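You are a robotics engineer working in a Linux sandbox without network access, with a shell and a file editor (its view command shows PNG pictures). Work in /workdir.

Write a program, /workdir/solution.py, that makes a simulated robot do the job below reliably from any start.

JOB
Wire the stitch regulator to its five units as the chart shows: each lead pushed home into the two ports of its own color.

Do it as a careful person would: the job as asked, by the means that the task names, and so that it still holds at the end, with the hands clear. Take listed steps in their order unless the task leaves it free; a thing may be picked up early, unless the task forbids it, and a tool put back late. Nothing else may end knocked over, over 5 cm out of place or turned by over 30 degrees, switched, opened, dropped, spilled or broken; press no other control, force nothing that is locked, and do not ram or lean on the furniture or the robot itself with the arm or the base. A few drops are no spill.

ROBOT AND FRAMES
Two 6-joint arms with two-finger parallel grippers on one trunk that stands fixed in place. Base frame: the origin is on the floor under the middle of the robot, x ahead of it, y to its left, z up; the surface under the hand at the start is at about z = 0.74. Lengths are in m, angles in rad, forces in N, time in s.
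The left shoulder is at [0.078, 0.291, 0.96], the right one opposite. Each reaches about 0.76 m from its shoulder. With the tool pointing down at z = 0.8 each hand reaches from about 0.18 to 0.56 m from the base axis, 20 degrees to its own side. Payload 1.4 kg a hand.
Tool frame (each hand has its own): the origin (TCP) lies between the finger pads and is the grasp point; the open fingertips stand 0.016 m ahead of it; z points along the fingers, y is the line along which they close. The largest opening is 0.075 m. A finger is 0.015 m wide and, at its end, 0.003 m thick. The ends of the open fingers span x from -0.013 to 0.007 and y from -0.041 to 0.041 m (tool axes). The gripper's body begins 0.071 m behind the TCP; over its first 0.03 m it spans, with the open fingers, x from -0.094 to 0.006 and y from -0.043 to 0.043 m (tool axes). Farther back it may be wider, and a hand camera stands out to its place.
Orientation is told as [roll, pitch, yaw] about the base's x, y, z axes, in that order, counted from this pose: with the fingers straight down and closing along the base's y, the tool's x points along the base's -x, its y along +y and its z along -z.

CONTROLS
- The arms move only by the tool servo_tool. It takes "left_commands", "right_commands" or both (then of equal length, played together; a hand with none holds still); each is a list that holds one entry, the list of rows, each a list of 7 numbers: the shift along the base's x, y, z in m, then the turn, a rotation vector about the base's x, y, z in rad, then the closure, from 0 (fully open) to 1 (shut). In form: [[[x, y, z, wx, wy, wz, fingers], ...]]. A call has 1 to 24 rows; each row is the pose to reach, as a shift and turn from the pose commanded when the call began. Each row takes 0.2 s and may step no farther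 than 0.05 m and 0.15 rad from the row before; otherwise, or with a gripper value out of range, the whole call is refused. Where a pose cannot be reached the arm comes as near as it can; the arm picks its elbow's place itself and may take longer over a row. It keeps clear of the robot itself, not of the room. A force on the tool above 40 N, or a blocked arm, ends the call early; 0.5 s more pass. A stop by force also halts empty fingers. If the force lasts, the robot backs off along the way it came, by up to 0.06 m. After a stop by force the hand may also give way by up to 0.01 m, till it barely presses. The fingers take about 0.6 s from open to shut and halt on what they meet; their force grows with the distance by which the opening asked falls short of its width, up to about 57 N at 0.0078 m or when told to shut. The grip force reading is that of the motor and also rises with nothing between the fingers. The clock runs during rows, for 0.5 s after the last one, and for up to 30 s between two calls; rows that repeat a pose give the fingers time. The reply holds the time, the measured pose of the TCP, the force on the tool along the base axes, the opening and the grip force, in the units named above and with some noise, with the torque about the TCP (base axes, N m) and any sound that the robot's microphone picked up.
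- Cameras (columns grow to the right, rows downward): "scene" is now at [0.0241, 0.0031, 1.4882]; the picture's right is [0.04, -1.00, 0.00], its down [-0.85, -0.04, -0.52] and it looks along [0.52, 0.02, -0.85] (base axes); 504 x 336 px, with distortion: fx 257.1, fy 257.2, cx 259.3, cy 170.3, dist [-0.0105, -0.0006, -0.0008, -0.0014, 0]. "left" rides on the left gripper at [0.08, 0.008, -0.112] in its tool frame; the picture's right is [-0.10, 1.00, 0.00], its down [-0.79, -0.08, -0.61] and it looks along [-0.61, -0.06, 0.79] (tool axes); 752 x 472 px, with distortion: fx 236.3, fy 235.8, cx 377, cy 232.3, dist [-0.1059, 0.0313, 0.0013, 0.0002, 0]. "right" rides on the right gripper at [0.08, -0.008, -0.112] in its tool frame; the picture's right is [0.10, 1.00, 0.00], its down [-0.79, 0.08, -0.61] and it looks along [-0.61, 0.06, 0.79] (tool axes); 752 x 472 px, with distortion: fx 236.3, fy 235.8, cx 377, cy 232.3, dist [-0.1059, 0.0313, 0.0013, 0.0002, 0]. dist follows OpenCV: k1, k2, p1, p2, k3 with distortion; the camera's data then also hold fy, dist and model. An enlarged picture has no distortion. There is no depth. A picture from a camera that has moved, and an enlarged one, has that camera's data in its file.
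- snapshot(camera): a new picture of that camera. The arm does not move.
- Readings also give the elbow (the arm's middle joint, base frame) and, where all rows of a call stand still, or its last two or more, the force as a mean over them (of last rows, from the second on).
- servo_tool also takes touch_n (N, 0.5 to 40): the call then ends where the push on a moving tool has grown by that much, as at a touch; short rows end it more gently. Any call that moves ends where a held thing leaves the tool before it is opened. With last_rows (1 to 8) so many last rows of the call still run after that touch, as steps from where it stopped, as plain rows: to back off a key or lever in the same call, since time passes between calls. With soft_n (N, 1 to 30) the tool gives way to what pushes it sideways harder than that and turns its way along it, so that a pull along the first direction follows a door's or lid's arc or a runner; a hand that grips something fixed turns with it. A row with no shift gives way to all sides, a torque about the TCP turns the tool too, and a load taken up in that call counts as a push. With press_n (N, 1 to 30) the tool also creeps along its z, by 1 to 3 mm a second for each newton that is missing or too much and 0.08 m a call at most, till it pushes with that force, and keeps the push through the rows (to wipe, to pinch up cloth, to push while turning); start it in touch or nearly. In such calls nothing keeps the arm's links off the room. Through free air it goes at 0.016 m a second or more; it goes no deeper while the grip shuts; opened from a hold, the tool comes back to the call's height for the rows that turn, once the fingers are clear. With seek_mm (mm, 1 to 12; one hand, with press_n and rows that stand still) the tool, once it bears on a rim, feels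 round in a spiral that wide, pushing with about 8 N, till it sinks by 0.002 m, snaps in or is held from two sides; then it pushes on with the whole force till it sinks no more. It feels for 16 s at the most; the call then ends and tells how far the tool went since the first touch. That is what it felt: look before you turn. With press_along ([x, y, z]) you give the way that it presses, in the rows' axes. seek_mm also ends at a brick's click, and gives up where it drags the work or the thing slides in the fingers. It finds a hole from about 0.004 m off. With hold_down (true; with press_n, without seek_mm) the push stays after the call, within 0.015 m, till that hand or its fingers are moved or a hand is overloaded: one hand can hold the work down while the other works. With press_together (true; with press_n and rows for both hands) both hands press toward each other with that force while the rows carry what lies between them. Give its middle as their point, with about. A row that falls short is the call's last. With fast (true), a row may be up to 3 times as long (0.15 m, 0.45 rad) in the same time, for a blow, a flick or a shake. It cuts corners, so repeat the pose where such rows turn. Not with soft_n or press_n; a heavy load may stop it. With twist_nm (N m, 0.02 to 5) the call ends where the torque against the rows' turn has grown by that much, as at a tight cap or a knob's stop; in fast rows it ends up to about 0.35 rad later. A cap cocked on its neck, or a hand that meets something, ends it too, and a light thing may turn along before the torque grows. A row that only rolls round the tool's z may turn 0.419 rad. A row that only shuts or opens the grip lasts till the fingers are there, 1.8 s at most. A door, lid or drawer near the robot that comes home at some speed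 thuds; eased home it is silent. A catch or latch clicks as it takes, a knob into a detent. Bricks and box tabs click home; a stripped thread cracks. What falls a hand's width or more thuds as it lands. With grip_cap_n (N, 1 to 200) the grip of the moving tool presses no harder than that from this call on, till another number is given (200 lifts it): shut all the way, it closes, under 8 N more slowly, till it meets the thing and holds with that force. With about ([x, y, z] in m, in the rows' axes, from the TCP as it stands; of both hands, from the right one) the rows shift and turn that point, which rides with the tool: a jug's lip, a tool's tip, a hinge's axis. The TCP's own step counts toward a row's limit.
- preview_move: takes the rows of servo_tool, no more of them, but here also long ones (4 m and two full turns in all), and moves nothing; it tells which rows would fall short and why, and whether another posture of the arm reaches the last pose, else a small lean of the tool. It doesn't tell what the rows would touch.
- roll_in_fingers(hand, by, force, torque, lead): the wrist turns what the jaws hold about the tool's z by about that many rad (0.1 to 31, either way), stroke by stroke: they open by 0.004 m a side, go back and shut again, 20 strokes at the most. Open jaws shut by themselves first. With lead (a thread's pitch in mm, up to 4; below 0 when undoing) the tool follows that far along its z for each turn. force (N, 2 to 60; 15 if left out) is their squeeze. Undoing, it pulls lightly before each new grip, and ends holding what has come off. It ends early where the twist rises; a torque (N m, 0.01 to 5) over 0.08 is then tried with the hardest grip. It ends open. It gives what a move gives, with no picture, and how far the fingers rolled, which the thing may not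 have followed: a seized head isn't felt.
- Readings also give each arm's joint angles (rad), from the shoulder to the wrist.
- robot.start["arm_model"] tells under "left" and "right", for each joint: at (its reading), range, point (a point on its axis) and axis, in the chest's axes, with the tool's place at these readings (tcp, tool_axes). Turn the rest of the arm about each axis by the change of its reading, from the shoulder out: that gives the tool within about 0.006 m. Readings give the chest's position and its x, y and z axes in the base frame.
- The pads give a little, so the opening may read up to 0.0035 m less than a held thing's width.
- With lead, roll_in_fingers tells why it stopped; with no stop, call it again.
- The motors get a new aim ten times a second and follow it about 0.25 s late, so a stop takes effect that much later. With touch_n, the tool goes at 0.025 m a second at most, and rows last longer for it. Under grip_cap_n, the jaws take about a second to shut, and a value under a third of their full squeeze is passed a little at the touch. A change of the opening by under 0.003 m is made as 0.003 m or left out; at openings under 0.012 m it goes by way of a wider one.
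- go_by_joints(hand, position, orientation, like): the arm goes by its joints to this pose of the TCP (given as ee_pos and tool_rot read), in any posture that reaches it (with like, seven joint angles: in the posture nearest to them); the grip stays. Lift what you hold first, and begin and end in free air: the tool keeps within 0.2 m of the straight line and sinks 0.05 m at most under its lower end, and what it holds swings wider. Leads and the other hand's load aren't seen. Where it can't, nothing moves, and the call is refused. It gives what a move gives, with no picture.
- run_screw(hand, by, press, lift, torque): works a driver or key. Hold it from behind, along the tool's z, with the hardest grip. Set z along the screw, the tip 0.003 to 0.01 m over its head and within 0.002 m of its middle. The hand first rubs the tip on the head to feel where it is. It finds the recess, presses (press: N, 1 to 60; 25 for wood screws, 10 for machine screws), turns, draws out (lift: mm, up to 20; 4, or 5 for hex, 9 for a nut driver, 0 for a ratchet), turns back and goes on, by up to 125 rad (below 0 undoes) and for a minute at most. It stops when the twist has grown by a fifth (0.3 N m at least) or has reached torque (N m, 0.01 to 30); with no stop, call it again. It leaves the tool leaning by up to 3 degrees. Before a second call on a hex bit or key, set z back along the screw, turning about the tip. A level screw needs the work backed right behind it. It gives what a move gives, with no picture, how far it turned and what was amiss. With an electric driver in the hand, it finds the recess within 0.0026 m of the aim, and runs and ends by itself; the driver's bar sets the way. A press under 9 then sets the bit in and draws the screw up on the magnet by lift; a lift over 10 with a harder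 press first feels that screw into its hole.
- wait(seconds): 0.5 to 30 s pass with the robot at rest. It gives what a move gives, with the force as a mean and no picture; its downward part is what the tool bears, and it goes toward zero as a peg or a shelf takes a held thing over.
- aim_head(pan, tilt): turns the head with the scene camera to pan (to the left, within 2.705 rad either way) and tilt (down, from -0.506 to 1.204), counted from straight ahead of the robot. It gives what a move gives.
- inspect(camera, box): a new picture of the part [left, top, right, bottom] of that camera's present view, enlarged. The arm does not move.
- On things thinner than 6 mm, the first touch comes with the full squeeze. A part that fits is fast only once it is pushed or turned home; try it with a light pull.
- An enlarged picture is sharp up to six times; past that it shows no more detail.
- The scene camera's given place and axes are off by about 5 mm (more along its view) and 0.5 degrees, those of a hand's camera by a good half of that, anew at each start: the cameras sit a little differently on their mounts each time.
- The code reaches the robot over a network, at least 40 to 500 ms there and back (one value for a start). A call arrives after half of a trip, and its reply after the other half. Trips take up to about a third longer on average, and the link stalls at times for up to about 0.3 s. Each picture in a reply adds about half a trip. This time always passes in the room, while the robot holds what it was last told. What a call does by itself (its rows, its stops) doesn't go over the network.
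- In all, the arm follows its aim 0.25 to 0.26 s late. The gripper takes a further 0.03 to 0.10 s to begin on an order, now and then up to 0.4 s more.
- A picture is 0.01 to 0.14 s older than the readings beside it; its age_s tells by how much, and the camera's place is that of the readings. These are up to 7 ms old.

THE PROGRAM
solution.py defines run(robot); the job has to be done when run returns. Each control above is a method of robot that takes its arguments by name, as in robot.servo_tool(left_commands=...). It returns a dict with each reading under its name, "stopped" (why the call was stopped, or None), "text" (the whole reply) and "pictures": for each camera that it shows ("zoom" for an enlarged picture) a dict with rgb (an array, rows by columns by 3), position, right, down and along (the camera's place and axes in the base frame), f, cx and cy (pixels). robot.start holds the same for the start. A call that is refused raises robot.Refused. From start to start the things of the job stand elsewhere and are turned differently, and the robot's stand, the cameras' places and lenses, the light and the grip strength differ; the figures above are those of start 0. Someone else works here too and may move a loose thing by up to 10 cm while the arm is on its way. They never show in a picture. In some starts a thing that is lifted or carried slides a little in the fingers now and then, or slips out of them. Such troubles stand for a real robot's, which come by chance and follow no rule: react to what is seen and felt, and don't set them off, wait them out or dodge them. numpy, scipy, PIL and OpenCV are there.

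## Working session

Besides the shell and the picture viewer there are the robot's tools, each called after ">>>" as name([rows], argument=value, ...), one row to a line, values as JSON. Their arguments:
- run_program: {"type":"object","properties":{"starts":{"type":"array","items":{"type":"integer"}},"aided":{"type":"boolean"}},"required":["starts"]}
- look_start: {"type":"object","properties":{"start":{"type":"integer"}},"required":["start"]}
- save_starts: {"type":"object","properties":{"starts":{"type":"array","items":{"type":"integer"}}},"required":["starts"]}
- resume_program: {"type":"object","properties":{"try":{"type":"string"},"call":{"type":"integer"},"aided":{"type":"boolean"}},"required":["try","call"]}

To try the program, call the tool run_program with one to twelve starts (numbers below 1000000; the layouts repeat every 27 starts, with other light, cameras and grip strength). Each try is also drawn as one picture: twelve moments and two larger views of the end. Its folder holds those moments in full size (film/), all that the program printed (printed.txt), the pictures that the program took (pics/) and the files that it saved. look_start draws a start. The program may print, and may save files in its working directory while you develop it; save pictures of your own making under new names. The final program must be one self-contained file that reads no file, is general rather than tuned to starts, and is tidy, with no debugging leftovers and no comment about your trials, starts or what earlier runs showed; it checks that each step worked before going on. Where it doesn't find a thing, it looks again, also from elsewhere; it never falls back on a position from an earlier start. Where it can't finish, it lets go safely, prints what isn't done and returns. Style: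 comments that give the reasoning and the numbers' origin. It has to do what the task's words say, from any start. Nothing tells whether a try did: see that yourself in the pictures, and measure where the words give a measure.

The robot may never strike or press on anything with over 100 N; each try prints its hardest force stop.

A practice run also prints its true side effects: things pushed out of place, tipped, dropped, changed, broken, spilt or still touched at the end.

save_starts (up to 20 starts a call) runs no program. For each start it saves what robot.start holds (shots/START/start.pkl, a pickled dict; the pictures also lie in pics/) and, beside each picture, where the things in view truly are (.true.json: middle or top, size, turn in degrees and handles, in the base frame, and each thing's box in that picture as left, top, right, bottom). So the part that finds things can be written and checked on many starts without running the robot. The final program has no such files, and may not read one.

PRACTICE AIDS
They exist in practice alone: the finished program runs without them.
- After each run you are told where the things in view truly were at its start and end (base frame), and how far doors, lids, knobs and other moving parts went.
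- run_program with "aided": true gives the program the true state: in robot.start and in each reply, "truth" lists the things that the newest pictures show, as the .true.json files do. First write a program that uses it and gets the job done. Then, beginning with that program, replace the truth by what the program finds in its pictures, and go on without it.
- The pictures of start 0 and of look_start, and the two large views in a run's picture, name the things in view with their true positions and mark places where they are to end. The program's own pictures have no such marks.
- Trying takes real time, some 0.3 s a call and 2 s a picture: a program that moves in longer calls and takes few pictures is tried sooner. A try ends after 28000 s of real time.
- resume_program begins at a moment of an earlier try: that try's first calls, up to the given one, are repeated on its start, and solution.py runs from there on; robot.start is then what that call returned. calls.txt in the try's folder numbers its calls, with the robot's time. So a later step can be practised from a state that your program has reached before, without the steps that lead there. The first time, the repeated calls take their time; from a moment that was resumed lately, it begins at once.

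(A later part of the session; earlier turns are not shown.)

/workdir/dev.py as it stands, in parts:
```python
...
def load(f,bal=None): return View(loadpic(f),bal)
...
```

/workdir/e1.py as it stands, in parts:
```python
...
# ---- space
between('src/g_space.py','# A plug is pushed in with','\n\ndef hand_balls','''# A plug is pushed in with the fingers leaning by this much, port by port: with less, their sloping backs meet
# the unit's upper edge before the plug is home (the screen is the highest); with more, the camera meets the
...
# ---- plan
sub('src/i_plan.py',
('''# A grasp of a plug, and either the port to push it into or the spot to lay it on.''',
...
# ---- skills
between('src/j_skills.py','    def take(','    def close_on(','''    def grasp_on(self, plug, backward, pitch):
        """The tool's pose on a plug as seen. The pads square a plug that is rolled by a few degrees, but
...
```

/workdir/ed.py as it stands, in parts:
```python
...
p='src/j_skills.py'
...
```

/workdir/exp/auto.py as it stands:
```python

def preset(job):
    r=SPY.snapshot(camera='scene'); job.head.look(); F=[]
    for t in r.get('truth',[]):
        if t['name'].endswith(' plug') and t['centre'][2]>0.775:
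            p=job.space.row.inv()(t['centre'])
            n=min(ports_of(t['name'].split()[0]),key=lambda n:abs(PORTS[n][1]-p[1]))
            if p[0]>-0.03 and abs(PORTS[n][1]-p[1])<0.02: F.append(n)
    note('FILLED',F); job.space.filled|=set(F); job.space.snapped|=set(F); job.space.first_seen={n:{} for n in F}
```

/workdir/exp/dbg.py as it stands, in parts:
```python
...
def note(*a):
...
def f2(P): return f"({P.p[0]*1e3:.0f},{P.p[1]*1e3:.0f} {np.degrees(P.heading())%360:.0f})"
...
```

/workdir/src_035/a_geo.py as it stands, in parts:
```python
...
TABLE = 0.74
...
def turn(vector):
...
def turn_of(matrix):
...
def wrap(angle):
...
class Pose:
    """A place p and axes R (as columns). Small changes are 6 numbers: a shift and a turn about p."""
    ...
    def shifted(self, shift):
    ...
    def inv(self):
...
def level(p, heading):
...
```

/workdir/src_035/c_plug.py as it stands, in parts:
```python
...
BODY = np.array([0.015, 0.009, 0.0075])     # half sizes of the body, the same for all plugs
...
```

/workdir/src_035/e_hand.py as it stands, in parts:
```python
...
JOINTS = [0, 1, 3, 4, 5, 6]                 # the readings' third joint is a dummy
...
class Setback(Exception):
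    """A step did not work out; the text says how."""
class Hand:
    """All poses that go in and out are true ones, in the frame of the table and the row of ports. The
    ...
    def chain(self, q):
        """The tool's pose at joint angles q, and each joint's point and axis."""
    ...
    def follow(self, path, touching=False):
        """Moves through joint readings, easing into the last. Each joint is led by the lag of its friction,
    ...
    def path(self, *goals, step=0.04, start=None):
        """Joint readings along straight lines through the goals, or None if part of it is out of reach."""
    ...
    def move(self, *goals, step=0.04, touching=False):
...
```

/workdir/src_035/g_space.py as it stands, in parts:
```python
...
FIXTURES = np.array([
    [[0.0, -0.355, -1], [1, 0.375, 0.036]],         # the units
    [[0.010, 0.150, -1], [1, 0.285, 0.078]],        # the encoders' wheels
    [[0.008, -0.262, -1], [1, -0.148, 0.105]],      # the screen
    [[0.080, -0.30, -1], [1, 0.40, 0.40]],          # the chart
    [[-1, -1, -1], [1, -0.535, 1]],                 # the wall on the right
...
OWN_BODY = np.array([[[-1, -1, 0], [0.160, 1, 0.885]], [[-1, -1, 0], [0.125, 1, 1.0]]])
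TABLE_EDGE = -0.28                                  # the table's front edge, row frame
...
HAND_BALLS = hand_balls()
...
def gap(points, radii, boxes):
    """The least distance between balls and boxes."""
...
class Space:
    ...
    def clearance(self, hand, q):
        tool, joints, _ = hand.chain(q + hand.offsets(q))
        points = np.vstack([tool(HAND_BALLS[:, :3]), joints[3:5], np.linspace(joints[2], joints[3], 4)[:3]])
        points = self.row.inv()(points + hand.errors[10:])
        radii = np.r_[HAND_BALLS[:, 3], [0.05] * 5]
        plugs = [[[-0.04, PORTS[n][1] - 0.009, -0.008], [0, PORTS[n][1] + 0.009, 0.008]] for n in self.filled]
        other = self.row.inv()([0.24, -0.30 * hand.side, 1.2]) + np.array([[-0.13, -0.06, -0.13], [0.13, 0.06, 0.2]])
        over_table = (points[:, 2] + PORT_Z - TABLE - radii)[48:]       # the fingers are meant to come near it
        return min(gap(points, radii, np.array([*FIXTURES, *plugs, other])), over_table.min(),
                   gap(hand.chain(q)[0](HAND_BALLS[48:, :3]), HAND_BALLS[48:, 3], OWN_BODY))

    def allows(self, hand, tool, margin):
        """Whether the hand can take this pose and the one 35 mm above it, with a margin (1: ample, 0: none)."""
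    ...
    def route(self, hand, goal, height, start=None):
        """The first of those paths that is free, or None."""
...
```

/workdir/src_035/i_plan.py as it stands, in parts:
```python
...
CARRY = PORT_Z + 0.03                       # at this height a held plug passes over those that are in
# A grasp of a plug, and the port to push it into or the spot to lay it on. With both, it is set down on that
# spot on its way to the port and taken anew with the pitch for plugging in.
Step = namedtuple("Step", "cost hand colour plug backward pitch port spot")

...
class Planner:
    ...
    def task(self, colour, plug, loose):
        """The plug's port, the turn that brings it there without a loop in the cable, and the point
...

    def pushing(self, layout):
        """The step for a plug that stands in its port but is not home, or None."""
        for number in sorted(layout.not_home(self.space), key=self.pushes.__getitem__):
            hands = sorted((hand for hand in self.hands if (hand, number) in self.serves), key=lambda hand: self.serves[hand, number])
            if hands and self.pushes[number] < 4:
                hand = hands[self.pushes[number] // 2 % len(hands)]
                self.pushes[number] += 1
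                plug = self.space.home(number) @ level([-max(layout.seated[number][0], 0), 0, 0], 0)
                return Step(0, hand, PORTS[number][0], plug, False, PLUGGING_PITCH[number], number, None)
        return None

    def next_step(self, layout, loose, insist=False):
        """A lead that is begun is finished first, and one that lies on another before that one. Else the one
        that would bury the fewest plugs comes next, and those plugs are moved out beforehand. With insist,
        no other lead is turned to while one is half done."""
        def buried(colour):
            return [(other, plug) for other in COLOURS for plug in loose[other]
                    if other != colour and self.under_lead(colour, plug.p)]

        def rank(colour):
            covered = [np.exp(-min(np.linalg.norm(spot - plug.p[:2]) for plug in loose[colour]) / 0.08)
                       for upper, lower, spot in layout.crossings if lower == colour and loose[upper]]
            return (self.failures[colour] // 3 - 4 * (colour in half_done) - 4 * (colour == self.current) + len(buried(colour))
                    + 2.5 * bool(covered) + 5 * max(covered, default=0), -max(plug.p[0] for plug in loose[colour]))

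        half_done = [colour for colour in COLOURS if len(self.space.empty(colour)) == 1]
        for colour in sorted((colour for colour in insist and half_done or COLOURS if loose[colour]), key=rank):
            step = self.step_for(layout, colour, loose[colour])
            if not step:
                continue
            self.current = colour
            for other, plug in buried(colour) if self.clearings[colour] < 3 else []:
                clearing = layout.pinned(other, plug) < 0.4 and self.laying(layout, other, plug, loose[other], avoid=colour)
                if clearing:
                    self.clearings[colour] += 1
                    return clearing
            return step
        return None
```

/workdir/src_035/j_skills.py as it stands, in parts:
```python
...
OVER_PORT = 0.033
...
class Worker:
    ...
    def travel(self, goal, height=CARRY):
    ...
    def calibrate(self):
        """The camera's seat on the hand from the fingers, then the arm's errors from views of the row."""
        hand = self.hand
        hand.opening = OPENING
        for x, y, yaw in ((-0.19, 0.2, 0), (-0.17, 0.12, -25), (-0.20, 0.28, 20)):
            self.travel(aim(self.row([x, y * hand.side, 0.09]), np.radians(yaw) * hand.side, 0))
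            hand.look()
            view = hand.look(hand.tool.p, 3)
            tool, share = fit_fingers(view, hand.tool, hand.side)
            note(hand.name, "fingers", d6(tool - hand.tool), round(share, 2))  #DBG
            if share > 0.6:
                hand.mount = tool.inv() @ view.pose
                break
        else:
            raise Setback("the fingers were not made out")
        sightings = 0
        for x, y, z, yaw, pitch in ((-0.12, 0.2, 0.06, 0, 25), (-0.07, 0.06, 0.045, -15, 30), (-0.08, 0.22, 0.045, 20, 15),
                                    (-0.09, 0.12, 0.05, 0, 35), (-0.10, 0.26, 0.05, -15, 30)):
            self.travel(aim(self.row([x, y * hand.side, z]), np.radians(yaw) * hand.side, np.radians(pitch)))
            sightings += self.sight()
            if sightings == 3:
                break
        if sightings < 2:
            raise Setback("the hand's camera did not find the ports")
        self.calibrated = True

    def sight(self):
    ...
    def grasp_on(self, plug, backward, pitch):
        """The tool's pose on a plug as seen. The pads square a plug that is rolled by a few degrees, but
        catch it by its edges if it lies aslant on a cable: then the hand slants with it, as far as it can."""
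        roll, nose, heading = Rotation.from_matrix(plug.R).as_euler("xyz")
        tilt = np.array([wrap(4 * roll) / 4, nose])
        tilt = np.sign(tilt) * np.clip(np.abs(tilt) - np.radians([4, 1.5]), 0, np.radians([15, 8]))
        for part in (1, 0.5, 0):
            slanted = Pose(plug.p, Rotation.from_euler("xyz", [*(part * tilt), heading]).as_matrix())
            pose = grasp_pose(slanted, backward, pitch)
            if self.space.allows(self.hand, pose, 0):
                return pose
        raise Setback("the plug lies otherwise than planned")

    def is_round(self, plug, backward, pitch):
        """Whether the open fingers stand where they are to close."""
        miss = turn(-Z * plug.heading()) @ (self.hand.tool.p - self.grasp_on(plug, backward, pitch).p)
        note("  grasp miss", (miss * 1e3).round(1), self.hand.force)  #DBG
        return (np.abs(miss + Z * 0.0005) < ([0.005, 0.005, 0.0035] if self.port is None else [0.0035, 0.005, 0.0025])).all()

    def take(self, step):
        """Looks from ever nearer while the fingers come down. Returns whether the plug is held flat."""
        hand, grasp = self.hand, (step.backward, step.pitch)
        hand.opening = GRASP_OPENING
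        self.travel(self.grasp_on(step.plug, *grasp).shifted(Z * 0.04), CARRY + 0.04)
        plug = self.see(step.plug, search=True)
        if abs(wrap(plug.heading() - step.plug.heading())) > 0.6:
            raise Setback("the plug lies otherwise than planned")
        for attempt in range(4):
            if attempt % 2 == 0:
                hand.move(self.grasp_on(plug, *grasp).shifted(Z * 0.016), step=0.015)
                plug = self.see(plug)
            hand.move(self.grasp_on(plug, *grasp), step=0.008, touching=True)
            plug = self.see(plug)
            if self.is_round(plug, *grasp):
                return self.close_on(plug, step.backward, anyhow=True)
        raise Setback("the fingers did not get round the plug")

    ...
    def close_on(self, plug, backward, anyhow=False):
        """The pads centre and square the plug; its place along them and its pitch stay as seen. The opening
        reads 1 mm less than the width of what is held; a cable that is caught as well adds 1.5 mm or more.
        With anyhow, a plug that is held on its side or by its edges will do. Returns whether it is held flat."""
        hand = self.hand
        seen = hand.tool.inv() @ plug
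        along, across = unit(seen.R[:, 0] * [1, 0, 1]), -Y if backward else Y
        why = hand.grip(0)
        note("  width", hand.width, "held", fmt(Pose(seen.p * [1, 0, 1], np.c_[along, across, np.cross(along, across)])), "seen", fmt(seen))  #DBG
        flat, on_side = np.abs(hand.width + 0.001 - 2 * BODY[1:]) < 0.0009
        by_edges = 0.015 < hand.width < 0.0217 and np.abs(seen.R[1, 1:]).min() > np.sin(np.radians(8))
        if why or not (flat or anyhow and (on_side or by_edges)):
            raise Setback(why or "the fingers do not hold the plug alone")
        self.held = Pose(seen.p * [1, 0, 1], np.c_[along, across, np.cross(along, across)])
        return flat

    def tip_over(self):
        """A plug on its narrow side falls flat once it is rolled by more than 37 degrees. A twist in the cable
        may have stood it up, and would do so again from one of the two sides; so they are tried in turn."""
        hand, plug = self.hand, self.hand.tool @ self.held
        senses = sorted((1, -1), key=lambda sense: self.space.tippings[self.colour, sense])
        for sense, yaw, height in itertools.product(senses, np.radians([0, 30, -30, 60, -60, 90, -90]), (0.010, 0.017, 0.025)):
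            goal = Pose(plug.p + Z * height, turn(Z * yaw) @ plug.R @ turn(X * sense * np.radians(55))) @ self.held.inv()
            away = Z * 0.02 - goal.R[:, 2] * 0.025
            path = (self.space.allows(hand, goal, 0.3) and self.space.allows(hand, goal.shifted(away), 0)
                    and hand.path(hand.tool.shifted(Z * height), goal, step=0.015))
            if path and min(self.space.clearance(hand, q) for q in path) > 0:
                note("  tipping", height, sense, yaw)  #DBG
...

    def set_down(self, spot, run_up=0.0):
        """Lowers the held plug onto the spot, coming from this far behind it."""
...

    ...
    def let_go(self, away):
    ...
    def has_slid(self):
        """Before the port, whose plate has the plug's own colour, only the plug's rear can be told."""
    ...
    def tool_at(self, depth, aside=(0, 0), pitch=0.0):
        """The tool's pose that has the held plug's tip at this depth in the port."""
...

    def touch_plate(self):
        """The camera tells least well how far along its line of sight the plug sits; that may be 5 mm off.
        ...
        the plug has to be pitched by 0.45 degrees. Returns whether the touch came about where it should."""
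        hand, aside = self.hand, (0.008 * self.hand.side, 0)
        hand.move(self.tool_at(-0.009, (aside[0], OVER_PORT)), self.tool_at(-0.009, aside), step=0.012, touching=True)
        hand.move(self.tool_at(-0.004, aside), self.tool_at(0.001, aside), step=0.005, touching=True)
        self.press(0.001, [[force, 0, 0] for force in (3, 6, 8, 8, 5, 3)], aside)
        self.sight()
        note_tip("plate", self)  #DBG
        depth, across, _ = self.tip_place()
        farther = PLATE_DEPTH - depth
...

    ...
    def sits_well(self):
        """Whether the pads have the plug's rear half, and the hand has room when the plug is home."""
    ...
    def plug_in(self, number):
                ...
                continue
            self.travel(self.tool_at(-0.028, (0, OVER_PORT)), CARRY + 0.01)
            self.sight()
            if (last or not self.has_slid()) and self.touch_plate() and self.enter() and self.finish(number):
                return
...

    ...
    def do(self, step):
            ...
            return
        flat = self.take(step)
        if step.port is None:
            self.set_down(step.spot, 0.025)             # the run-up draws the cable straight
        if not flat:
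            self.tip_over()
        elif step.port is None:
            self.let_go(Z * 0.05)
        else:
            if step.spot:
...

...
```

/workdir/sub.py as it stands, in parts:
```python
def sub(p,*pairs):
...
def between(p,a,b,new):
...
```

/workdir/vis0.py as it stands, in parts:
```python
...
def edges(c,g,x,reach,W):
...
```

```bash
cd /workdir; cat dev.py | head -70; python3 - <<'E'
import pickle
log,_,_=pickle.load(open('runs/036_start58/log.pkl','rb'))
import numpy as np
for n,name,k,r in log:
    if n in (29,31,49,67,69): print(n,name,r['left_ee_pos'],r['left_tool_rot'],r['left_joint angles'],r['left_elbow'])
E
grep -l preview_move runs/*/calls.txt | head -3
```

```text
import glob, json, pickle, os
for _f in sorted(glob.glob('/workdir/src/[a-y]_*.py')): exec(compile(open(_f).read(),_f,'exec'))
np.set_printoptions(precision=4,suppress=True,linewidth=200)
def loadpic(f):
    d=json.load(open(f[:-4]+'.json')); d['rgb']=cv2.imread(f)[:,:,::-1].copy(); return d
def load(f,bal=None): return View(loadpic(f),bal)
def piclog(run):
    L=pickle.load(open(f'runs/{run}/log.pkl','rb')); fs=[f for f in sorted(glob.glob(f'runs/{run}/pics/*.png'),key=lambda f:int(os.path.basename(f).split('_')[0])) if not os.path.basename(f).startswith('000')]
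    return list(zip(fs,[l for l in L if l[1] in ('snapshot','inspect')]))
def draw_plug(v,plug,colour,im=None,k=1):
    im=bgr(v) if im is None else im
    pts=body_outline(plug.inv()(v.pose.p))[0]
    for u in v.project(plug(pts)): cv2.circle(im,tuple(int(round(a)) for a in u),0,(255,0,255),-1)
    for C in (tip_corners(colour),boot_corners()):
        cv2.polylines(im,[np.int32(cv2.convexHull(np.float32(v.project(plug(C))))*16)],True,(255,255,0),1,cv2.LINE_AA,4)
    return im
def crop(im,c,w,h=None,k=1):
    h=h or w; return cv2.resize(cv2.getRectSubPix(im,(w,h),(float(int(c[0]))+0.5,float(int(c[1]))+0.5)),None,fx=k,fy=k,interpolation=cv2.INTER_CUBIC)
from mont import mont
def bgr(v): return np.ascontiguousarray(np.clip(v.rgb[:,:,::-1],0,255).astype('u1'))
def fmt(P): return f"{(P.p*1e3).round(1)} {np.degrees(Rotation.from_matrix(P.R).as_euler('xyz')).round(1)}"
def d6(d): return f"{(d[:3]*1e3).round(1)} {np.degrees(d[3:]).round(1)}"
class Run:
    def __init__(s,name):
        s.dir='/workdir/runs/'+name; s.log,P,s.moves=pickle.load(open(s.dir+'/log.pkl','rb'))
        fs=[f for f in sorted(glob.glob(s.dir+'/pics/*.png'),key=lambda f:int(os.path.basename(f).split('_')[0])) if not os.path.basename(f).startswith('000_')]
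        fs=fs[len(fs)-len(P):] if len(fs)>len(P) else fs
        s.P={p[0]:(f,)+p[1:] for p,f in zip(P,fs)}; s.notes=open(s.dir+'/notes.txt').read().split('\n')
        w=[l for l in s.notes if ' row [' in l]
        if w:
            a=np.array(w[0].split('row')[1].replace('[',' ').replace(']',' ').split(),float); s.row=level(a[:3]/1e3,np.radians(a[5]))
    def view(s,n):
        f,name,p,R,tp,tR,bal=s.P[n]; v=load(f,bal); v.pose=Pose(p,R); v.tool=tp is not None and Pose(tp,tR); v.file=f; return v
    def truth(s,n):
        for l in s.log[:n][::-1]:
            if l[3].get('truth'): return l[3]['truth']
    def top(s,n,step=0.001,z=0.745):
        xs=s.row.p[0]+np.arange(0.06,-0.32,-step); ys=s.row.p[1]+np.arange(0.52,-0.52,-step)
        G=np.stack([*np.meshgrid(xs,ys,indexing='ij'),np.full((len(xs),len(ys)),z)],-1); out=np.zeros(G.shape,'u1')
        for k in (n-2,n,n-1):
            v=s.view(k); im,seen=v.warp(bgr(v),G); out[seen]=im[seen]
        cv2.putText(out,f'{os.path.basename(s.dir)} {n}',(3,14),cv2.FONT_HERSHEY_SIMPLEX,0.5,(255,0,255),1); return out
    def layouts(s): return [int(l.split()[0]) for l in s.notes if ' LAYOUT' in l]
def scatter(x,y,c=None,xl=None,yl=None,title='',size=(220,130),grid=10):
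    im=np.full((size[1],size[0],3),255,'u1'); x=np.array(x,float); y=np.array(y,float)
    xl=xl or ((x.min(),x.max()+1e-9) if len(x) else (0,1)); yl=yl or (y.min(),y.max()+1e-9)
    f=lambda a,b:(int((a-xl[0])/(xl[1]-xl[0])*(size[0]-1)),int((yl[1]-b)/(yl[1]-yl[0])*(size[1]-1)))
    for g in np.arange(np.ceil(yl[0]/grid)*grid,yl[1],grid): cv2.line(im,f(xl[0],g),f(xl[1],g),(120,)*3 if abs(g)<1e-9 else (220,)*3)
    for i in range(len(x)): cv2.circle(im,f(x[i],y[i]),1,c[i] if c else (0,0,0),-1)
    cv2.putText(im,title,(2,10),cv2.FONT_HERSHEY_SIMPLEX,0.35,(0,100,0),1); cv2.rectangle(im,(0,0),(size[0]-1,size[1]-1),(0,0,0)); return im
29 servo_tool [0.3536, -0.0018, 0.8027] [1.199, -0.386, -1.716] [1.136, 0.744, 0.0, 2.384, -1.061, 2.353, -0.798] [0.1429, 0.12, 1.1542]
31 servo_tool [0.3537, -0.0007, 0.801] [1.195, -0.382, -1.716] [1.134, 0.749, 0.0, 2.384, -1.065, 2.351, -0.798] [0.144, 0.119, 1.153]
49 servo_tool [0.3613, -0.0038, 0.8792] [1.517, -0.245, -1.6] [1.196, 0.789, 0.0, 2.253, -1.342, 2.719, -1.21] [0.1361, 0.1072, 1.146]
67 servo_tool [0.3528, -0.007, 0.802] [1.253, -0.372, -1.417] [1.194, 0.813, 0.0, 2.103, -0.609, 2.693, -0.496] [0.1382, 0.1028, 1.141]
69 servo_tool [0.3529, -0.0055, 0.7912] [1.251, -0.368, -1.415] [1.192, 0.85, 0.0, 2.098, -0.637, 2.693, -0.496] [0.141, 0.0969, 1.134]
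runs/021_start1/calls.txt
```

```bash
cd /workdir; cat > an47.py <<'E'
from dev import *
class R: start=pickle.load(open('shots/0/start.pkl','rb'))
H={n:Hand(R,n,R.start['arm_model'][n]) for n in('left','right')}
def feats(h,q):
    tool,j,_=h.chain(q); P=np.array([j[2]+0.5*(j[3]-j[2]),j[2]+0.75*(j[3]-j[2]),j[3],j[4],j[5]])
    return P,[gap(p[None],np.zeros(1),OWN_BODY) for p in P]+[gap(tool(HAND_BALLS[48:,:3]),HAND_BALLS[48:,3],OWN_BODY)]
ok=[]
for d in sorted(glob.glob('runs/03[0-6]_start*')):
    if not os.path.exists(d+'/log.pkl'): continue
    log=pickle.load(open(d+'/log.pkl','rb'))[0]
    for n,name,k,r in log:
        if name!='servo_tool': continue
        s='left' if 'left_commands' in k else 'right'
        P,f=feats(H[s],np.array(r[s+'_joint angles'])[JOINTS])
        if 'would meet' in r['text']: print(d,n,s,(np.array(f)*1e3).round(),(P[2:]*1e3).round().tolist(),r['text'].split('would meet')[1][:50].split('\n')[0])
        else: ok.append(f)
ok=np.array(ok); print(len(ok)); print((np.percentile(ok,[0,0.02,0.1,0.5,2],axis=0)*1e3).round())
E
python3 an47.py
```

```text
runs/035_start56 269 left [60. 51. 50. 55. 71.  9.] [[186.0, 44.0, 927.0], [215.0, -14.0, 875.0], [231.0, 29.0, 848.0]]  the robot's body; short by 0.003 m and 0.0 rad)
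runs/035_start58 326 left [59. 50. 28. 69. 77. 32.] [[177.0, 134.0, 907.0], [225.0, 65.0, 908.0], [237.0, 58.0, 857.0]]  the robot's body; short by 0.002 m and 0.052 rad)
runs/035_start58 328 left [59. 51. 27. 69. 78. 32.] [[177.0, 134.0, 906.0], [225.0, 65.0, 908.0], [238.0, 58.0, 857.0]]  the robot's body; short by 0.007 m and 0.0 rad)
runs/036_start58 29 left [45. 39. 27. 52. 70. 22.] [[170.0, 62.0, 910.0], [206.0, -14.0, 909.0], [230.0, -6.0, 863.0]]  the robot's body; short by 0.003 m and 0.105 rad)
runs/036_start58 31 left [45. 39. 26. 52. 70. 22.] [[171.0, 62.0, 909.0], [206.0, -14.0, 908.0], [230.0, -6.0, 862.0]]  the robot's body; short by 0.008 m and 0.0 rad)
runs/036_start58 67 left [44. 44. 37. 51. 74. 25.] [[180.0, -2.0, 916.0], [210.0, -78.0, 896.0], [234.0, -52.0, 856.0]]  the robot's body; short by 0.003 m and 0.122 rad)
runs/036_start58 69 left [41. 45. 28. 50. 74. 25.] [[180.0, -2.0, 905.0], [210.0, -77.0, 884.0], [234.0, -51.0, 845.0]]  the robot's body; short by 0.01 m and 0.0 rad)
15248
[[ 38.  34.  24.  50.  54.   3.]
 [ 46.  39.  28.  60.  59.   6.]
 [ 79.  55.  37.  74.  68.   8.]
 [ 98.  79.  85. 100.  83.  17.]
 [127. 119. 135. 145. 118.  34.]]
```

```bash
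cd /workdir; cat > an48.py <<'E'
import sys,glob,re,numpy as np,collections
for run in sys.argv[1:]:
    S=collections.defaultdict(list); F=collections.Counter(); nxt=[]
    for f in sorted(glob.glob(f'runs/{run}_start*/notes.txt')):
        L=open(f).read().split('\n'); c=None; k=0
        for i,l in enumerate(L):
            if ' STEP ' in l: c=l.split()[4]
            if ' slid? ' in l:
                a=np.array(l.split('slid?')[1].replace('[',' ').replace(']',' ').split(),float)
                back=' hold ' in L[i+1] or ' hold ' in L[i+2] and ' plate ' not in L[i+1]
                S[c].append((a[6],np.linalg.norm(a[:3]),back))
                if back: nxt.append((f[5:16],l.split()[0],c,a[6],a[:3],[x for x in L[i+1:i+3] if 'hold' in x][0].split('hold')[1][:45]))
            if ' plate ' in l: 
                if k: F[k]+=1
                k=0
            if ' feel 0' in l: k+=1
        if k: F[k]+=1
    print(run,'feels',sorted(F.items()))
    for c,v in S.items():
        v=np.array(v); print(' ',c,len(v),'share',np.percentile(v[:,0],[0,10,25,50,90]).round(2),'back',int(v[:,2].sum()))
    for x in nxt: print('   ',*x)
E
python3 an48.py 032 033 035
```

```text
032 feels [(1, 71), (2, 6), (3, 3), (6, 1)]
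  green 18 share [0.   0.49 0.91 1.   1.  ] back 2
  yellow 16 share [0.86 1.   1.   1.   1.  ] back 0
  red 15 share [0.95 0.98 1.   1.   1.  ] back 0
  black 16 share [0.58 0.82 0.9  0.94 1.  ] back 1
  blue 15 share [0.72 0.9  0.97 1.   1.  ] back 0
    032_start10 114 green 0.0 [-0.  0.  0.]  [ 0.1 -0.1 -0. ] [ 0.3  0.4 -0.1] 0.68 0.017
    032_start10 120 green 0.0 [0. 0. 0.]  [-0.4 -0.   0. ] [ 0.1 -0.4 -0. ] 0.68 0.017
    032_start13 59 black 0.58 [-0.1 -0.2 -2.8]  [-0.3 -0.  -0. ] [ 0.1  0.1 -0. ] 0.99 0.017
033 feels [(1, 107), (2, 13), (6, 3)]
  blue 22 share [0.58 0.85 0.96 1.   1.  ] back 0
  red 25 share [0.92 0.99 1.   1.   1.  ] back 1
  yellow 24 share [0.94 1.   1.   1.   1.  ] back 0
  black 25 share [0.63 0.84 0.94 0.97 1.  ] back 2
  green 24 share [0.   0.81 0.91 1.   1.  ] back 1
    033_start32 314 red 0.95 [-0.1  0.3 -1.1]  [ 0.2  0.2 -1.1] [ 0.6 -1.2 -0.2] 1.0 0.0169
    033_start34 48 black 0.63 [ 0.1  0.2 -1.4]  [-0.4  0.1  0. ] [0.  0.2 0.1] 1.0 0.0169
    033_start35 209 green 0.0 [-0.  0.  0.]  [-0.2 -0.1 -0. ] [ 0.1 -0.  -0. ] 0.69 0.017
    033_start36 532 black 1.0 [-0.2  0.3 -1. ]  [-0.2  0.1 -0.4] [ 0.2 -3.2  0. ] 1.0 0.0172
035 feels [(1, 107), (2, 11), (4, 2), (5, 1), (6, 3)]
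  red 25 share [0.84 0.89 0.94 1.   1.  ] back 1
  blue 37 share [0.   0.   0.3  0.5  0.83] back 25
  yellow 41 share [0.   0.   0.42 0.53 0.71] back 32
  green 35 share [0.   0.45 0.56 0.65 0.85] back 14
  black 30 share [0.6  0.75 0.82 0.93 1.  ] back 7
    035_start54 168 blue 0.44 [-0.   0.   0.2]  [-0.7 -0.   0.1] [ 0.   0.4 -0. ] 1.0 0.0171
    035_start54 229 blue 0.0 [-0.  0.  0.]  [-1.4  0.   0.5] [-0.1  0.5  0. ] 1.0 0.0171
    035_start54 235 blue 0.0 [-0.  0.  0.]  [-2.1 -0.1  0.7] [0.  0.9 0.1] 1.0 0.0171
    035_start54 315 yellow 0.53 [-0.   0.3 -2. ]  [-0.  -0.  -0.1] [0.  0.  0.1] 1.0 0.0169
    035_start54 321 yellow 0.42 [-0.   0.4 -2.1]  [-0.2 -0.  -0. ] [-0.   0.1  0.1] 1.0 0.0169
    035_start54 484 green 0.29 [-0.  -0.3 -2.9]  [-0.5  0.   0.2] [0.1 0.3 0.1] 0.99 0.0171
    035_start54 555 black 0.6 [-0.1  0.2 -1.8]  [-0.4  0.2  0.1] [0.1 0.2 0. ] 0.99 0.0169
    035_start55 145 blue 0.49 [-0.   0.1 -2.4]  [-0.3 -0.1  0. ] [-0.   0.3  0. ] 1.0 0.0171
    035_start55 151 blue 0.51 [ 0.   0.1 -1.4]  [-0.1 -0.  -0. ] [ 0.1  0.  -0. ] 1.0 0.0171
    035_start55 349 yellow 0.62 [-0.   0.2 -1.7]  [-0.   0.  -0.1] [-0.3 -0.1  0.1] 1.0 0.0167
    035_start55 355 yellow 0.57 [-0.   0.1 -1.6]  [-0.2  0.  -0.1] [-0.1  0.2  0. ] 1.0 0.0167
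    035_start55 454 black 0.8 [ 0.   0.1 -1.1]  [-0.1  0.  -0.1] [0.  0.1 0.1] 0.99 0.0169
    035_start55 555 green 0.85 [-0.   0.7 -1.1]  [-0.4  0.1  0.1] [0.1 0.1 0.1] 1.0 0.0171
    035_start55 597 green 0.67 [-0.   0.6 -1.9]  [-0.  0. -0.] [-0.  -0.1  0.1] 1.0 0.0169
    035_start56 54 blue 0.72 [-0.   0.4 -3. ]  [-0.2  0.1  0. ] [0.5 0.2 0. ] 1.0 0.0171
    035_start56 60 blue 0.0 [-0.  0.  0.]  [-0.1  0.   0. ] [0.1 0.1 0.1] 1.0 0.0171
    035_start56 177 yellow 0.38 [ 0.  -0.3  0.1]  [-0.   0.  -0.1] [-0.2  0.1  0. ] 1.0 0.0168
    035_start56 183 yellow 0.51 [-0.   0.  -1.8]  [-0.2  0.  -0. ] [0.1 0.1 0. ] 0.97 0.0168
    035_start56 301 yellow 0.0 [-0.  0. -0.]  [ 0.3 -0.1 -0.1] [ 0.1 -0.1 -0. ] 0.84 0.016
    035_start56 307 yellow 0.0 [-0.  0.  0.]  [ 0.1  0.  -0.1] [-0.1 -0.   0. ] 0.84 0.016
    035_start57 60 yellow 0.52 [-0.3  0.  -1.9]  [-0.3 -0.1  0. ] [-0.1  0.1 -0. ] 1.0 0.017
    035_start57 89 yellow 0.0 [0. 0. 0.]  [-0.1 -0.1 -0.2] [ 0.1 -0.  -0. ] 0.91 0.017
    035_start57 95 yellow 0.0 [-0.  0. -0.]  [ 0.2  0.1 -0.1] [-0.2 -0.9 -0. ] 0.98 0.017
    035_start57 222 green 0.61 [-0.   0.6 -2.2]  [-0.8 -0.1 -0.6] [-0.1 -2.3 -0. ] 1.0 0.017
    035_start57 391 blue 0.0 [-0. -0.  0.]  [-0.1  0.  -0.1] [-0.1  0.   0.1] 1.0 0.017
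    035_start57 397 blue 0.49 [-0.  -1.1 -3.1]  [-0.1  0.  -0.1] [ 0.2 -0.   0. ] 1.0 0.017
    035_start57 591 black 0.76 [-0.   0.4 -2.4]  [-0.5 -0.1  0.3] [-0.   0.2  0. ] 1.0 0.017
    035_start57 597 black 0.78 [-0.   1.4 -2.4]  [-0.5  0.   0.1] [-0.1  0.2  0. ] 1.0 0.017
    035_start58 136 yellow 0.59 [-0.   0.3 -1.7]  [-0.6  0.1  0.1] [-0.3  0.2 -0.1] 1.0 0.0169
    035_start58 142 yellow 0.54 [-0.   0.1 -2.5]  [-0.  -0.  -0.1] [-0.2 -0.1 -0.1] 1.0 0.0169
    035_start58 509 green 0.51 [-0.  -0.8 -2.6]  [ 0.  -0.  -0.1] [ 0.  0. -0.] 1.0 0.0169
    035_start58 515 green 0.56 [-0.   0.1 -2.5]  [ 0.  -0.  -0.1] [-0.1 -0.   0. ] 1.0 0.0169
    035_start58 570 blue 0.53 [-0.  -0.1 -2.2]  [-0.2 -0.  -0.1] [-0.1  0.2 -0.1] 1.0 0.0169
    035_start58 576 blue 0.5 [-0.  -0.2 -1.7]  [-0.2  0.  -0.1] [ 0.   0.  -0.1] 0.98 0.016
    035_start58 703 black 0.64 [-0.   0.1 -2.7]  [-0.3  0.1  0.1] [-0.1  0.3  0.1] 1.0 0.0171
    035_start59 134 blue 0.32 [-0.1 -0.2 -0.4]  [-0.9 -0.   0.2] [0.2 0.4 0. ] 1.0 0.0172
    035_start59 366 green 0.0 [-0.  0.  0.]  [-0.1  0.  -0.1] [-0.   0.1  0. ] 0.91 0.016
    035_start59 410 green 0.68 [-0.  -0.3 -3.2]  [ 0.1 -0.1 -0.2] [ 0.  -0.1  0. ] 1.0 0.0169
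    035_start59 416 green 0.69 [-0.   0.2 -1.4]  [-0.1 -0.  -0.1] [-0.1  0.   0. ] 1.0 0.0169
    035_start59 529 yellow 0.63 [-0.   0.9 -2.9]  [ 0.9 -0.1 -0.5] [ 0.1 -0.3  0.1] 1.0 0.017
    035_start59 535 yellow 0.71 [-0.   1.1 -1.9]  [ 0.3 -0.1 -0.3] [-0.1 -0.2  0.1] 1.0 0.017
    035_start59 595 yellow 0.52 [-0.  1. -2.]  [-0.3 -0.   0.1] [ 0.1  0.1 -0. ] 1.0 0.017
    035_start59 601 yellow 0.48 [-0.   0.9 -1.9]  [ 0. -0. -0.] [-0.  0. -0.] 1.0 0.017
    035_start60 101 yellow 0.57 [-0.   1.2 -2.3]  [-0.1  0.1 -0.1] [-0.   0.1  0.1] 1.0 0.0167
    035_start60 107 yellow 0.55 [-0.   0.1 -1.1]  [-0.2  0.  -0.1] [0.2 0.2 0. ] 1.0 0.0167
    035_start60 311 blue 0.35 [-0.1  0.1 -5.8]  [-1.  -0.1  0.2] [ 0.3  0.6 -0.1] 1.0 0.017
    035_start60 542 blue 0.3 [-0.  -0.1 -0.7]  [ 0.3  0.  -0.1] [-0.4 -0.2 -0.1] 0.85 0.016
    035_start60 548 blue 0.27 [-0.  -0.1 -1.2]  [ 0.1  0.  -0.1] [ 0.1  0.  -0. ] 0.79 0.016
    035_start60 612 red 0.84 [-0.   1.1 -0.4]  [-5.7  0.2  3.3] [-0.1  3.4 -0.1] 0.95 0.017
    035_start60 706 green 0.49 [-0.2  0.  -1.6]  [-0.2 -0.1 -0.1] [0.  0.3 0. ] 1.0 0.0167
    035_start60 775 green 0.62 [-0.3  0.3 -1. ]  [-0.3 -0.1  0. ] [0.1 0.2 0. ] 1.0 0.017
    035_start61 48 black 0.95 [-0.   0.1 -1.3]  [-0.2 -0.1 -1.1] [-0.3 -3.3  0.1] 1.0 0.017
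    035_start61 88 black 0.67 [ 0.   0.1 -1.9]  [-0.1  0.  -0.1] [ 0.1  0.1 -0. ] 1.0 0.0169
    035_start61 161 blue 0.79 [-0.  -1.7 -1.8]  [ 0.1  0.2 -0.2] [0.3 0.1 0. ] 1.0 0.017
    035_start61 167 blue 0.31 [-0.  -2.1 -2.5]  [-0.  -0.1 -0.1] [ 0.  -0.1  0. ] 1.0 0.017
    035_start61 232 blue 0.0 [-0.  0.  0.]  [ 0.3  0.  -0.2] [ 0.1 -0.1  0.1] 1.0 0.0168
    035_start61 238 blue 0.0 [ 0.  0. -0.]  [ 0.2 -0.  -0.2] [-0.1 -0.1  0.1] 1.0 0.0168
    035_start61 421 yellow 0.0 [0. 0. 0.]  [ 0.2 -0.  -0. ] [-0.1 -0.6 -0.1] 1.0 0.017
    035_start61 427 yellow 0.0 [-0. -0. -0.]  [ 0.4 -0.1 -0.2] [-0.1 -0.2 -0.1] 1.0 0.017
    035_start61 498 yellow 0.54 [-0.   0.1 -1.2]  [-0.1 -0.  -0.1] [-0.  0. -0.] 1.0 0.017
    035_start62 285 green 0.29 [-0.  -0.4 -3. ]  [-0.4  0.1  0. ] [ 0.   0.1 -0. ] 0.98 0.016
    035_start62 291 green 0.42 [ 0.1  0.1 -3.4]  [-0.7  0.   0. ] [-0.   0.3 -0. ] 0.98 0.016
    035_start62 358 blue 0.5 [-0.   0.3  0. ]  [ 0.   0.1 -0.1] [-0.2  0.   0. ] 1.0 0.0173
    035_start62 504 yellow 0.44 [-0.   0.2 -1.6]  [-0.4  0.1  0.1] [-0.   0.2  0. ] 1.0 0.0171
    035_start62 510 yellow 0.51 [-0.   0.1 -2.5]  [-0.1  0.  -0. ] [ 0.1  0.1 -0. ] 0.98 0.017
    035_start62 572 yellow 0.5 [-0.   0.3 -2.9]  [ 0.  -0.1 -0.2] [-0.1 -0.1 -0. ] 1.0 0.0169
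    035_start62 578 yellow 0.44 [-0.   0.5 -2.2]  [-0.1 -0.  -0.1] [-0.1  0.  -0. ] 1.0 0.0169
    035_start65 242 blue 0.45 [-0.   0.1  0. ]  [-0.1 -0.  -0. ] [ 0.1 -0.   0.1] 1.0 0.017
    035_start65 248 blue 0.5 [-0.   0.1  0.1]  [ 0.  -0.  -0.1] [-0.1  0.1  0.1] 1.0 0.017
    035_start65 511 yellow 0.0 [0. 0. 0.]  [ 0.  -0.  -0.1] [0. 0. 0.] 1.0 0.017
    035_start65 517 yellow 0.67 [-0.   1.1 -3.2]  [ 0.  -0.  -0.1] [-0. -0.  0.] 1.0 0.017
    035_start65 584 yellow 0.88 [-0.   0.2 -2.3]  [-0.1 -0.  -0.1] [0.1 0.  0. ] 1.0 0.017
    035_start66 182 green 0.65 [-0.   0.2 -1.7]  [ 1.1 -0.1 -0.6] [-0.1 -0.7  0.2] 0.99 0.017
    035_start66 250 blue 0.0 [ 0.  0. -0.]  [-0.8  0.   0.2] [-0.1  0.4 -0. ] 1.0 0.017
    035_start66 306 blue 0.24 [-0.  -0.3 -1.8]  [-0.2  0.  -0.1] [0.  0.1 0. ] 1.0 0.0168
    035_start66 313 blue 0.38 [ 0.   0.1 -0. ]  [-0.1  0.  -0.1] [-0.  0.  0.] 1.0 0.0168
    035_start66 607 yellow 0.0 [ 0.  0. -0.]  [ 0.2 -0.  -0.2] [ 0.  -0.2  0. ] 1.0 0.017
    035_start66 613 yellow 0.0 [0. 0. 0.]  [ 0.  -0.  -0.1] [-0.1 -0.   0. ] 1.0 0.017
    035_start67 376 yellow 0.63 [-0.  -0.1 -1.6]  [ 0.  -0.1 -0.1] [-0.1 -0.1 -0. ] 1.0 0.0168
```

```bash
cd /workdir; cat > ed.py <<'E'
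from sub import *
p='src/j_skills.py'
sub(p,
('''        catch it by its edges if it lies aslant on a cable: then the hand slants with it, as far as it can."""
        roll, nose, heading = Rotation.from_matrix(plug.R).as_euler("xyz")
        tilt = np.array([wrap(4 * roll) / 4, nose])
        tilt = np.sign(tilt) * np.clip(np.abs(tilt) - np.radians([4, 1.5]), 0, np.radians([15, 8]))
''','''        catch it by its edges if it lies aslant on a cable: then the hand slants with it, as far as it can.
        One that is rolled by 60 degrees or more is taken on its side."""
        roll, nose, heading = np.degrees(Rotation.from_matrix(plug.R).as_euler("xyz"))
        roll = (roll + 90) % 180 - 90
        tilt = np.sign([roll, nose]) * [np.interp(abs(roll), [4, 19, 40, 60], [0, 15, 15, 0]), np.clip(abs(nose) - 1.5, 0, 8)]
'''),
('''[*(part * tilt), heading]).as_matrix())''','''[*(part * tilt), heading], degrees=True).as_matrix())'''),
('''        return (np.abs(miss + Z * 0.0005) < ([0.005, 0.005, 0.0035] if self.port is None else [0.0035, 0.005, 0.0025])).all()
''','''        for_plugging = self.port is not None and abs(plug.R[2, 2]) > 0.75
        return (np.abs(miss + Z * 0.0005) < ([0.0035, 0.005, 0.0025] if for_plugging else [0.005, 0.005, 0.004])).all()
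'''),
('''        """Looks from ever nearer while the fingers come down. Returns whether the plug is held flat."""''',
 '''        """Looks from ever nearer while the fingers come down. Returns the plug's roll between the pads."""'''),
('''held on its side or by its edges will do. Returns whether it is held flat."""''',
 '''held on its side or by its edges will do. Returns its roll between the
        pads as it was seen, or 0 if it is held flat."""'''),
('''        return flat

''','''        return 0 if flat else wrap(2 * turn_of((self.held.inv() @ seen).R)[0]) / 2

'''),
('''        hand.move(self.tool_at(-0.009, (aside[0], OVER_PORT)), self.tool_at(-0.009, aside), step=0.012, touching=True)
        hand.move(self.tool_at(-0.004''','''        hand.move(self.tool_at(-0.004'''),
('''    def touch_plate(self):''','''    def come_before_port(self, aside):
        self.travel(self.tool_at(-0.028, (0, OVER_PORT)), CARRY + 0.01)
        self.sight()
        self.hand.move(self.tool_at(-0.010, (aside[0], OVER_PORT)), self.tool_at(-0.010, aside), step=0.012, touching=True)

    def touch_plate(self, aside):'''),
('''        hand, aside = self.hand, (0.008 * self.hand.side, 0)
        hand.move(self.tool_at(-0.004''','''        hand = self.hand
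        hand.move(self.tool_at(-0.004'''),
('''        hand = self.hand
        for attempt in range(4):
            last = attempt >= 2
            if not (self.sits_well() and (last or self.plainly_held)):
                if last:
                    break
''','''        hand, aside = self.hand, (0.008 * self.hand.side, 0)
        for attempt in range(4):
            last = attempt >= 2
            if not (self.sits_well() and (last or self.plainly_held)):
                if attempt == 3:
                    break
'''),
('''            self.travel(self.tool_at(-0.028, (0, OVER_PORT)), CARRY + 0.01)
            self.sight()
            if (last or not self.has_slid()) and self.touch_plate() and''','''            self.come_before_port(aside)
            if (last or not self.has_slid()) and self.touch_plate(aside) and'''),
('''        flat = self.take(step)
        if step.port is None:
            self.set_down(step.spot, 0.025)             # the run-up draws the cable straight
        if not flat:
            self.tip_over()
        elif step.port is None:
            self.let_go(Z * 0.05)
''','''        roll = self.take(step)
        if roll:
            self.tip_over(roll, step.spare)
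        elif step.port is None:
            self.set_down(step.spot, 0.025)             # the run-up draws the cable straight
            self.let_go(Z * 0.05)
'''))
between(p,'    def tip_over(self):','    def set_down(','''    def tip_over(self, roll, spots):
        """For a plug that is held on its side or by its edges. Its cable has stood it up, by a twist or a kink,
        or it lay on something. It is let go on a free spot with the cable drawn out, so far rolled back that
        it falls flat. A cable springs back by 40 degrees, so first the plug is rolled that far beyond flat, or
        as far as the arm can. Which flat side is the nearer is unknown if it stood upright: both get a turn."""
        hand, space = self.hand, self.space
        needed = np.pi / 2 if hand.width < 0.0155 else abs(roll)
        senses = sorted((1, -1), key=lambda sense: space.tippings[self.colour, sense] - 2.5 * (0 < -sense * roll < 1.35))
        plug = hand.tool @ self.held
        spots = [*spots, level([*plug.p[:2], TABLE + BODY[2]], plug.heading())]

        def rolled(spot, angle, height):
            return spot.shifted(Z * height) @ Pose(np.zeros(3), turn(X * angle)) @ self.held.inv()

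        for most, sense, spot in itertools.product(np.radians([95, 80, 55]), senses, spots):
            goal = rolled(spot, sense * min(needed, np.radians(55)), 0.009)
            away = Z * 0.02 - goal.R[:, 2] * 0.025
            if not (space.allows(hand, goal, 0.3) and space.allows(hand, goal.shifted(away), 0)):
                continue
            for height in (0.05, 0.08, 0.11):
                beyond = rolled(spot, sense * min(needed + np.radians(40), most), height)
                there = space.allows(hand, beyond, 0.3) and space.route(hand, rolled(spot, 0, height), CARRY)
                back = there and hand.path(beyond, goal.shifted(Z * (height - 0.009)), goal, step=0.015, start=there[-1])
                if back and min(space.clearance(hand, q) for q in back) > 0:
                    note("  tipping", np.degrees([roll, needed, most]).round(), sense, height, f2(self.row.inv() @ spot))  #DBG
                    space.tippings[self.colour, sense] += 1
                    hand.follow(there + back)
                    self.let_go(away)
                    return
        raise Setback("the plug does not lie flat")

''')
p='src/i_plan.py'
sub(p,
('''pitch for plugging in.
Step = namedtuple("Step", "cost hand colour plug backward pitch port spot")''','''pitch for plugging in. The spare spots serve for
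# tipping it over, should it not lie flat.
Step = namedtuple("Step", "cost hand colour plug backward pitch port spot spare", defaults=[()])'''),
('''    def pushing(self, layout):''','''    def with_spare_spots(self, layout, step, loose):
        """They turn the plug about as the step would, and lie well back from the edge, as a tipped plug tumbles."""
        _, to_turn, anchor = self.task(step.colour, step.plug, loose[step.colour])
        spots = [spot for _, spot, _ in self.spots(layout, step.colour, step.plug, to_turn, anchor, None)
                 if abs(wrap(spot.heading() - (step.spot or step.plug).heading())) < 1
                 and self.space.row.inv()(spot.p)[0] > TABLE_EDGE + 0.08]
        return step._replace(spare=spots[:25])

    def pushing(self, layout):'''),
('''                    return clearing
            return step
''','''                    step = clearing
                    break
            return self.with_spare_spots(layout, step, loose)
'''))
p='src/g_space.py'
sub(p,('''        return min(gap(points, radii, np.array([*FIXTURES, *plugs, other])), over_table.min(),
                   gap(hand.chain(q)[0](HAND_BALLS[48:, :3]), HAND_BALLS[48:, 3], OWN_BODY))''',
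'''        tool, joints, _ = hand.chain(q)             # the controller goes by the readings
        own = gap(np.vstack([tool(HAND_BALLS[48:, :3]), joints[3:]]), np.r_[HAND_BALLS[48:, 3], [0.06] * 3], OWN_BODY)
        return min(gap(points, radii, np.array([*FIXTURES, *plugs, other])), over_table.min(), own)'''))
E
python3 ed.py; cat > exp/few.py <<'E'

STEPS=4
E
./b.sh exp/dbg.py exp/auto.py exp/few.py; grep -n "def close_on" -A18 src/j_skills.py
```

```text
130:    def close_on(self, plug, backward, anyhow=False):
131-        """The pads centre and square the plug; its place along them and its pitch stay as seen. The opening
132-        reads 1 mm less than the width of what is held; a cable that is caught as well adds 1.5 mm or more.
133-        With anyhow, a plug that is held on its side or by its edges will do. Returns its roll between the
134-        pads as it was seen, or 0 if it is held flat."""
135-        hand = self.hand
136-        seen = hand.tool.inv() @ plug
137-        along, across = unit(seen.R[:, 0] * [1, 0, 1]), -Y if backward else Y
138-        why = hand.grip(0)
139-        note("  width", hand.width, "held", fmt(Pose(seen.p * [1, 0, 1], np.c_[along, across, np.cross(along, across)])), "seen", fmt(seen))  #DBG
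140-        flat, on_side = np.abs(hand.width + 0.001 - 2 * BODY[1:]) < 0.0009
141-        by_edges = 0.015 < hand.width < 0.0217 and np.abs(seen.R[1, 1:]).min() > np.sin(np.radians(8))
142-        if why or not (flat or anyhow and (on_side or by_edges)):
143-            raise Setback(why or "the fingers do not hold the plug alone")
144-        self.held = Pose(seen.p * [1, 0, 1], np.c_[along, across, np.cross(along, across)])
145-        return 0 if flat else wrap(2 * turn_of((self.held.inv() @ seen).R)[0]) / 2
146-
147-    def tip_over(self, roll, spots):
148-        """For a plug that is held on its side or by its edges. Its cable has stood it up, by a twist or a kink,
```

>>> resume_program(try="035_start58", call=284, aided=true)

```text
start 58: the program ran to its end; ended at 668 s after 107 calls; force stops 0; side effects: none; picture: runs/037_start58/film.png
truly, at the start (base frame, m): black lead middle [0.489, 0.351, 0.743]; black plug middle [0.399, 0.405, 0.747], turned 79.0 degrees; black plug middle [0.384, 0.322, 0.747], turned 79.0 degrees; yellow lead middle [0.523, 0.144, 0.744]; yellow plug middle [0.481, 0.143, 0.747], turned 73.0 degrees; yellow plug middle [0.457, 0.063, 0.747], turned 73.0 degrees; green lead middle [0.479, 0.055, 0.743]; green plug middle [0.366, 0.079, 0.747], turned 115.0 degrees; green plug middle [0.402, 0.004, 0.747], turned 115.0 degrees; blue lead middle [0.499, -0.112, 0.743]; blue plug middle [0.415, -0.081, 0.747], turned 80.0 degrees; blue plug middle [0.401, -0.164, 0.747], turned 80.0 degrees; red lead middle [0.446, -0.263, 0.743]; red plug middle [0.344, -0.211, 0.747], turned 85.0 degrees; red plug middle [0.337, -0.295, 0.747], turned 85.0 degrees
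truly, at the end (base frame, m): black lead middle [0.489, 0.351, 0.743]; black plug middle [0.399, 0.405, 0.747], turned 79.0 degrees; black plug middle [0.384, 0.322, 0.747], turned 79.0 degrees; yellow lead middle [0.495, 0.205, 0.766]; yellow plug middle [0.531, 0.305, 0.782], turned -90.0 degrees; yellow plug middle [0.531, 0.1, 0.782], turned -91.0 degrees; green lead middle [0.495, 0.13, 0.778]; green plug middle [0.531, 0.05, 0.782], turned 90.0 degrees; green plug middle [0.531, 0.228, 0.782], turned -90.0 degrees; blue lead middle [0.49, -0.087, 0.743]; blue plug middle [0.415, 0.031, 0.747], turned 26.0 degrees; blue plug middle [0.401, -0.164, 0.747], turned 81.0 degrees; red lead middle [0.446, -0.263, 0.743]; red plug middle [0.344, -0.211, 0.747], turned 85.0 degrees; red plug middle [0.337, -0.295, 0.747], turned 85.0 degrees
Not done: the black lead is not home in its unit; the black lead is not home in the regulator; the blue lead is not home in the regulator; the red lead is not home in the regulator; the blue lead is not home in its unit; the red lead is not home in its unit.
calls 107 clock 664.8
```

```bash
cd /workdir; grep 'STEP\|width\|tipping\|SETBACK\|FILLED\| ! \|slid' runs/037_start58/notes.txt | cut -c1-200
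```

```text
8 FILLED [1, 4, 2]
11 STEP 1.5 left green (-156,-46 270) A 35 ->  5
28   width 0.0139 held [-2.8  0.  17.9] [180.  -34.2 180. ] seen [-2.8  1.2 17.9] [-90.7 -34.2 179.4]
28   tipping [89. 90. 80.] 1 0.05 (-80,-42 300)
36 STEP 3.0 left green (-86,-43 302) A 35 ->  5
44   width 0.014 held [-4.8  0.  18.5] [180.  -34.2 180. ] seen [-4.8  1.2 18.5] [-76.8 -34.2 180. ]
44   tipping [-77.  90.  80.] 1 0.11 (-80,-2 300)
52 STEP 3.9 left green (-151,43 238) A 20 -> (-130,30 269) 5
60   width 0.0171 held [-5.6  0.  15.1] [180.  -20.7 180. ] seen [-5.6  0.8 15.1] [-179.7  -20.7 -179.5]
65   width 0.0169 held [-4.5  0.  17.9] [180.  -35.2 180. ] seen [-4.5  0.2 17.9] [-179.9  -35.2  179.6]
71   slid? [-0.   0.  -0.3] [ 0. -0. -0.] 1.0 0.0169
91 STEP 3.7 left blue (-130,-130 169) B 15 -> (-132,-13 90) 
99   width 0.0171 held [ 3.8  0.  14.8] [180.   16.4   0. ] seen [ 3.8  1.9 14.8] [178.9  16.4   0.2]
```

>>> resume_program(try="035_start61", call=616, aided=true)

```text
start 61: the program ran to its end; ended at 1310 s after 127 calls; force stops 0; side effects: none; picture: runs/038_start61/film.png
truly, at the start (base frame, m): black lead middle [0.514, 0.371, 0.743]; black plug middle [0.463, 0.461, 0.747], turned 65.0 degrees; black plug middle [0.427, 0.385, 0.747], turned 65.0 degrees; yellow lead middle [0.507, 0.149, 0.743]; yellow plug middle [0.427, 0.141, 0.747], turned 95.0 degrees; yellow plug middle [0.434, 0.057, 0.747], turned 95.0 degrees; green lead middle [0.43, 0.063, 0.743]; green plug middle [0.318, 0.102, 0.747], turned 104.0 degrees; green plug middle [0.338, 0.021, 0.747], turned 104.0 degrees; blue lead middle [0.518, -0.106, 0.743]; blue plug middle [0.442, -0.072, 0.747], turned 88.0 degrees; blue plug middle [0.44, -0.156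, 0.747], turned 88.0 degrees; red lead middle [0.507, -0.273, 0.743]; red plug middle [0.439, -0.235, 0.747], turned 63.0 degrees; red plug middle [0.401, -0.31, 0.747], turned 63.0 degrees
truly, at the end (base frame, m): black lead middle [0.477, 0.267, 0.76]; black plug middle [0.53, 0.385, 0.782], turned -90.0 degrees; black plug middle [0.53, 0.15, 0.782], turned -90.0 degrees; yellow lead middle [0.508, 0.181, 0.794]; yellow plug middle [0.531, 0.305, 0.782], turned -89.0 degrees; yellow plug middle [0.531, 0.1, 0.782], turned 90.0 degrees; green lead middle [0.413, 0.028, 0.743]; green plug middle [0.316, 0.117, 0.747], turned 91.0 degrees; green plug middle [0.327, -0.086, 0.747], turned 140.0 degrees; blue lead middle [0.513, -0.088, 0.759]; blue plug middle [0.529, 0.0, 0.782], turned -90.0 degrees; blue plug middle [0.529, -0.155, 0.783], turned -90.0 degrees; red lead middle [0.492, -0.155, 0.762]; red plug middle [0.54, -0.05, 0.782], turned -90.0 degrees; red plug middle [0.54, -0.265, 0.782], turned -90.0 degrees
Not done: the green lead is not home in its unit; the green lead is not home in the regulator.
calls 127 clock 1306.5
```

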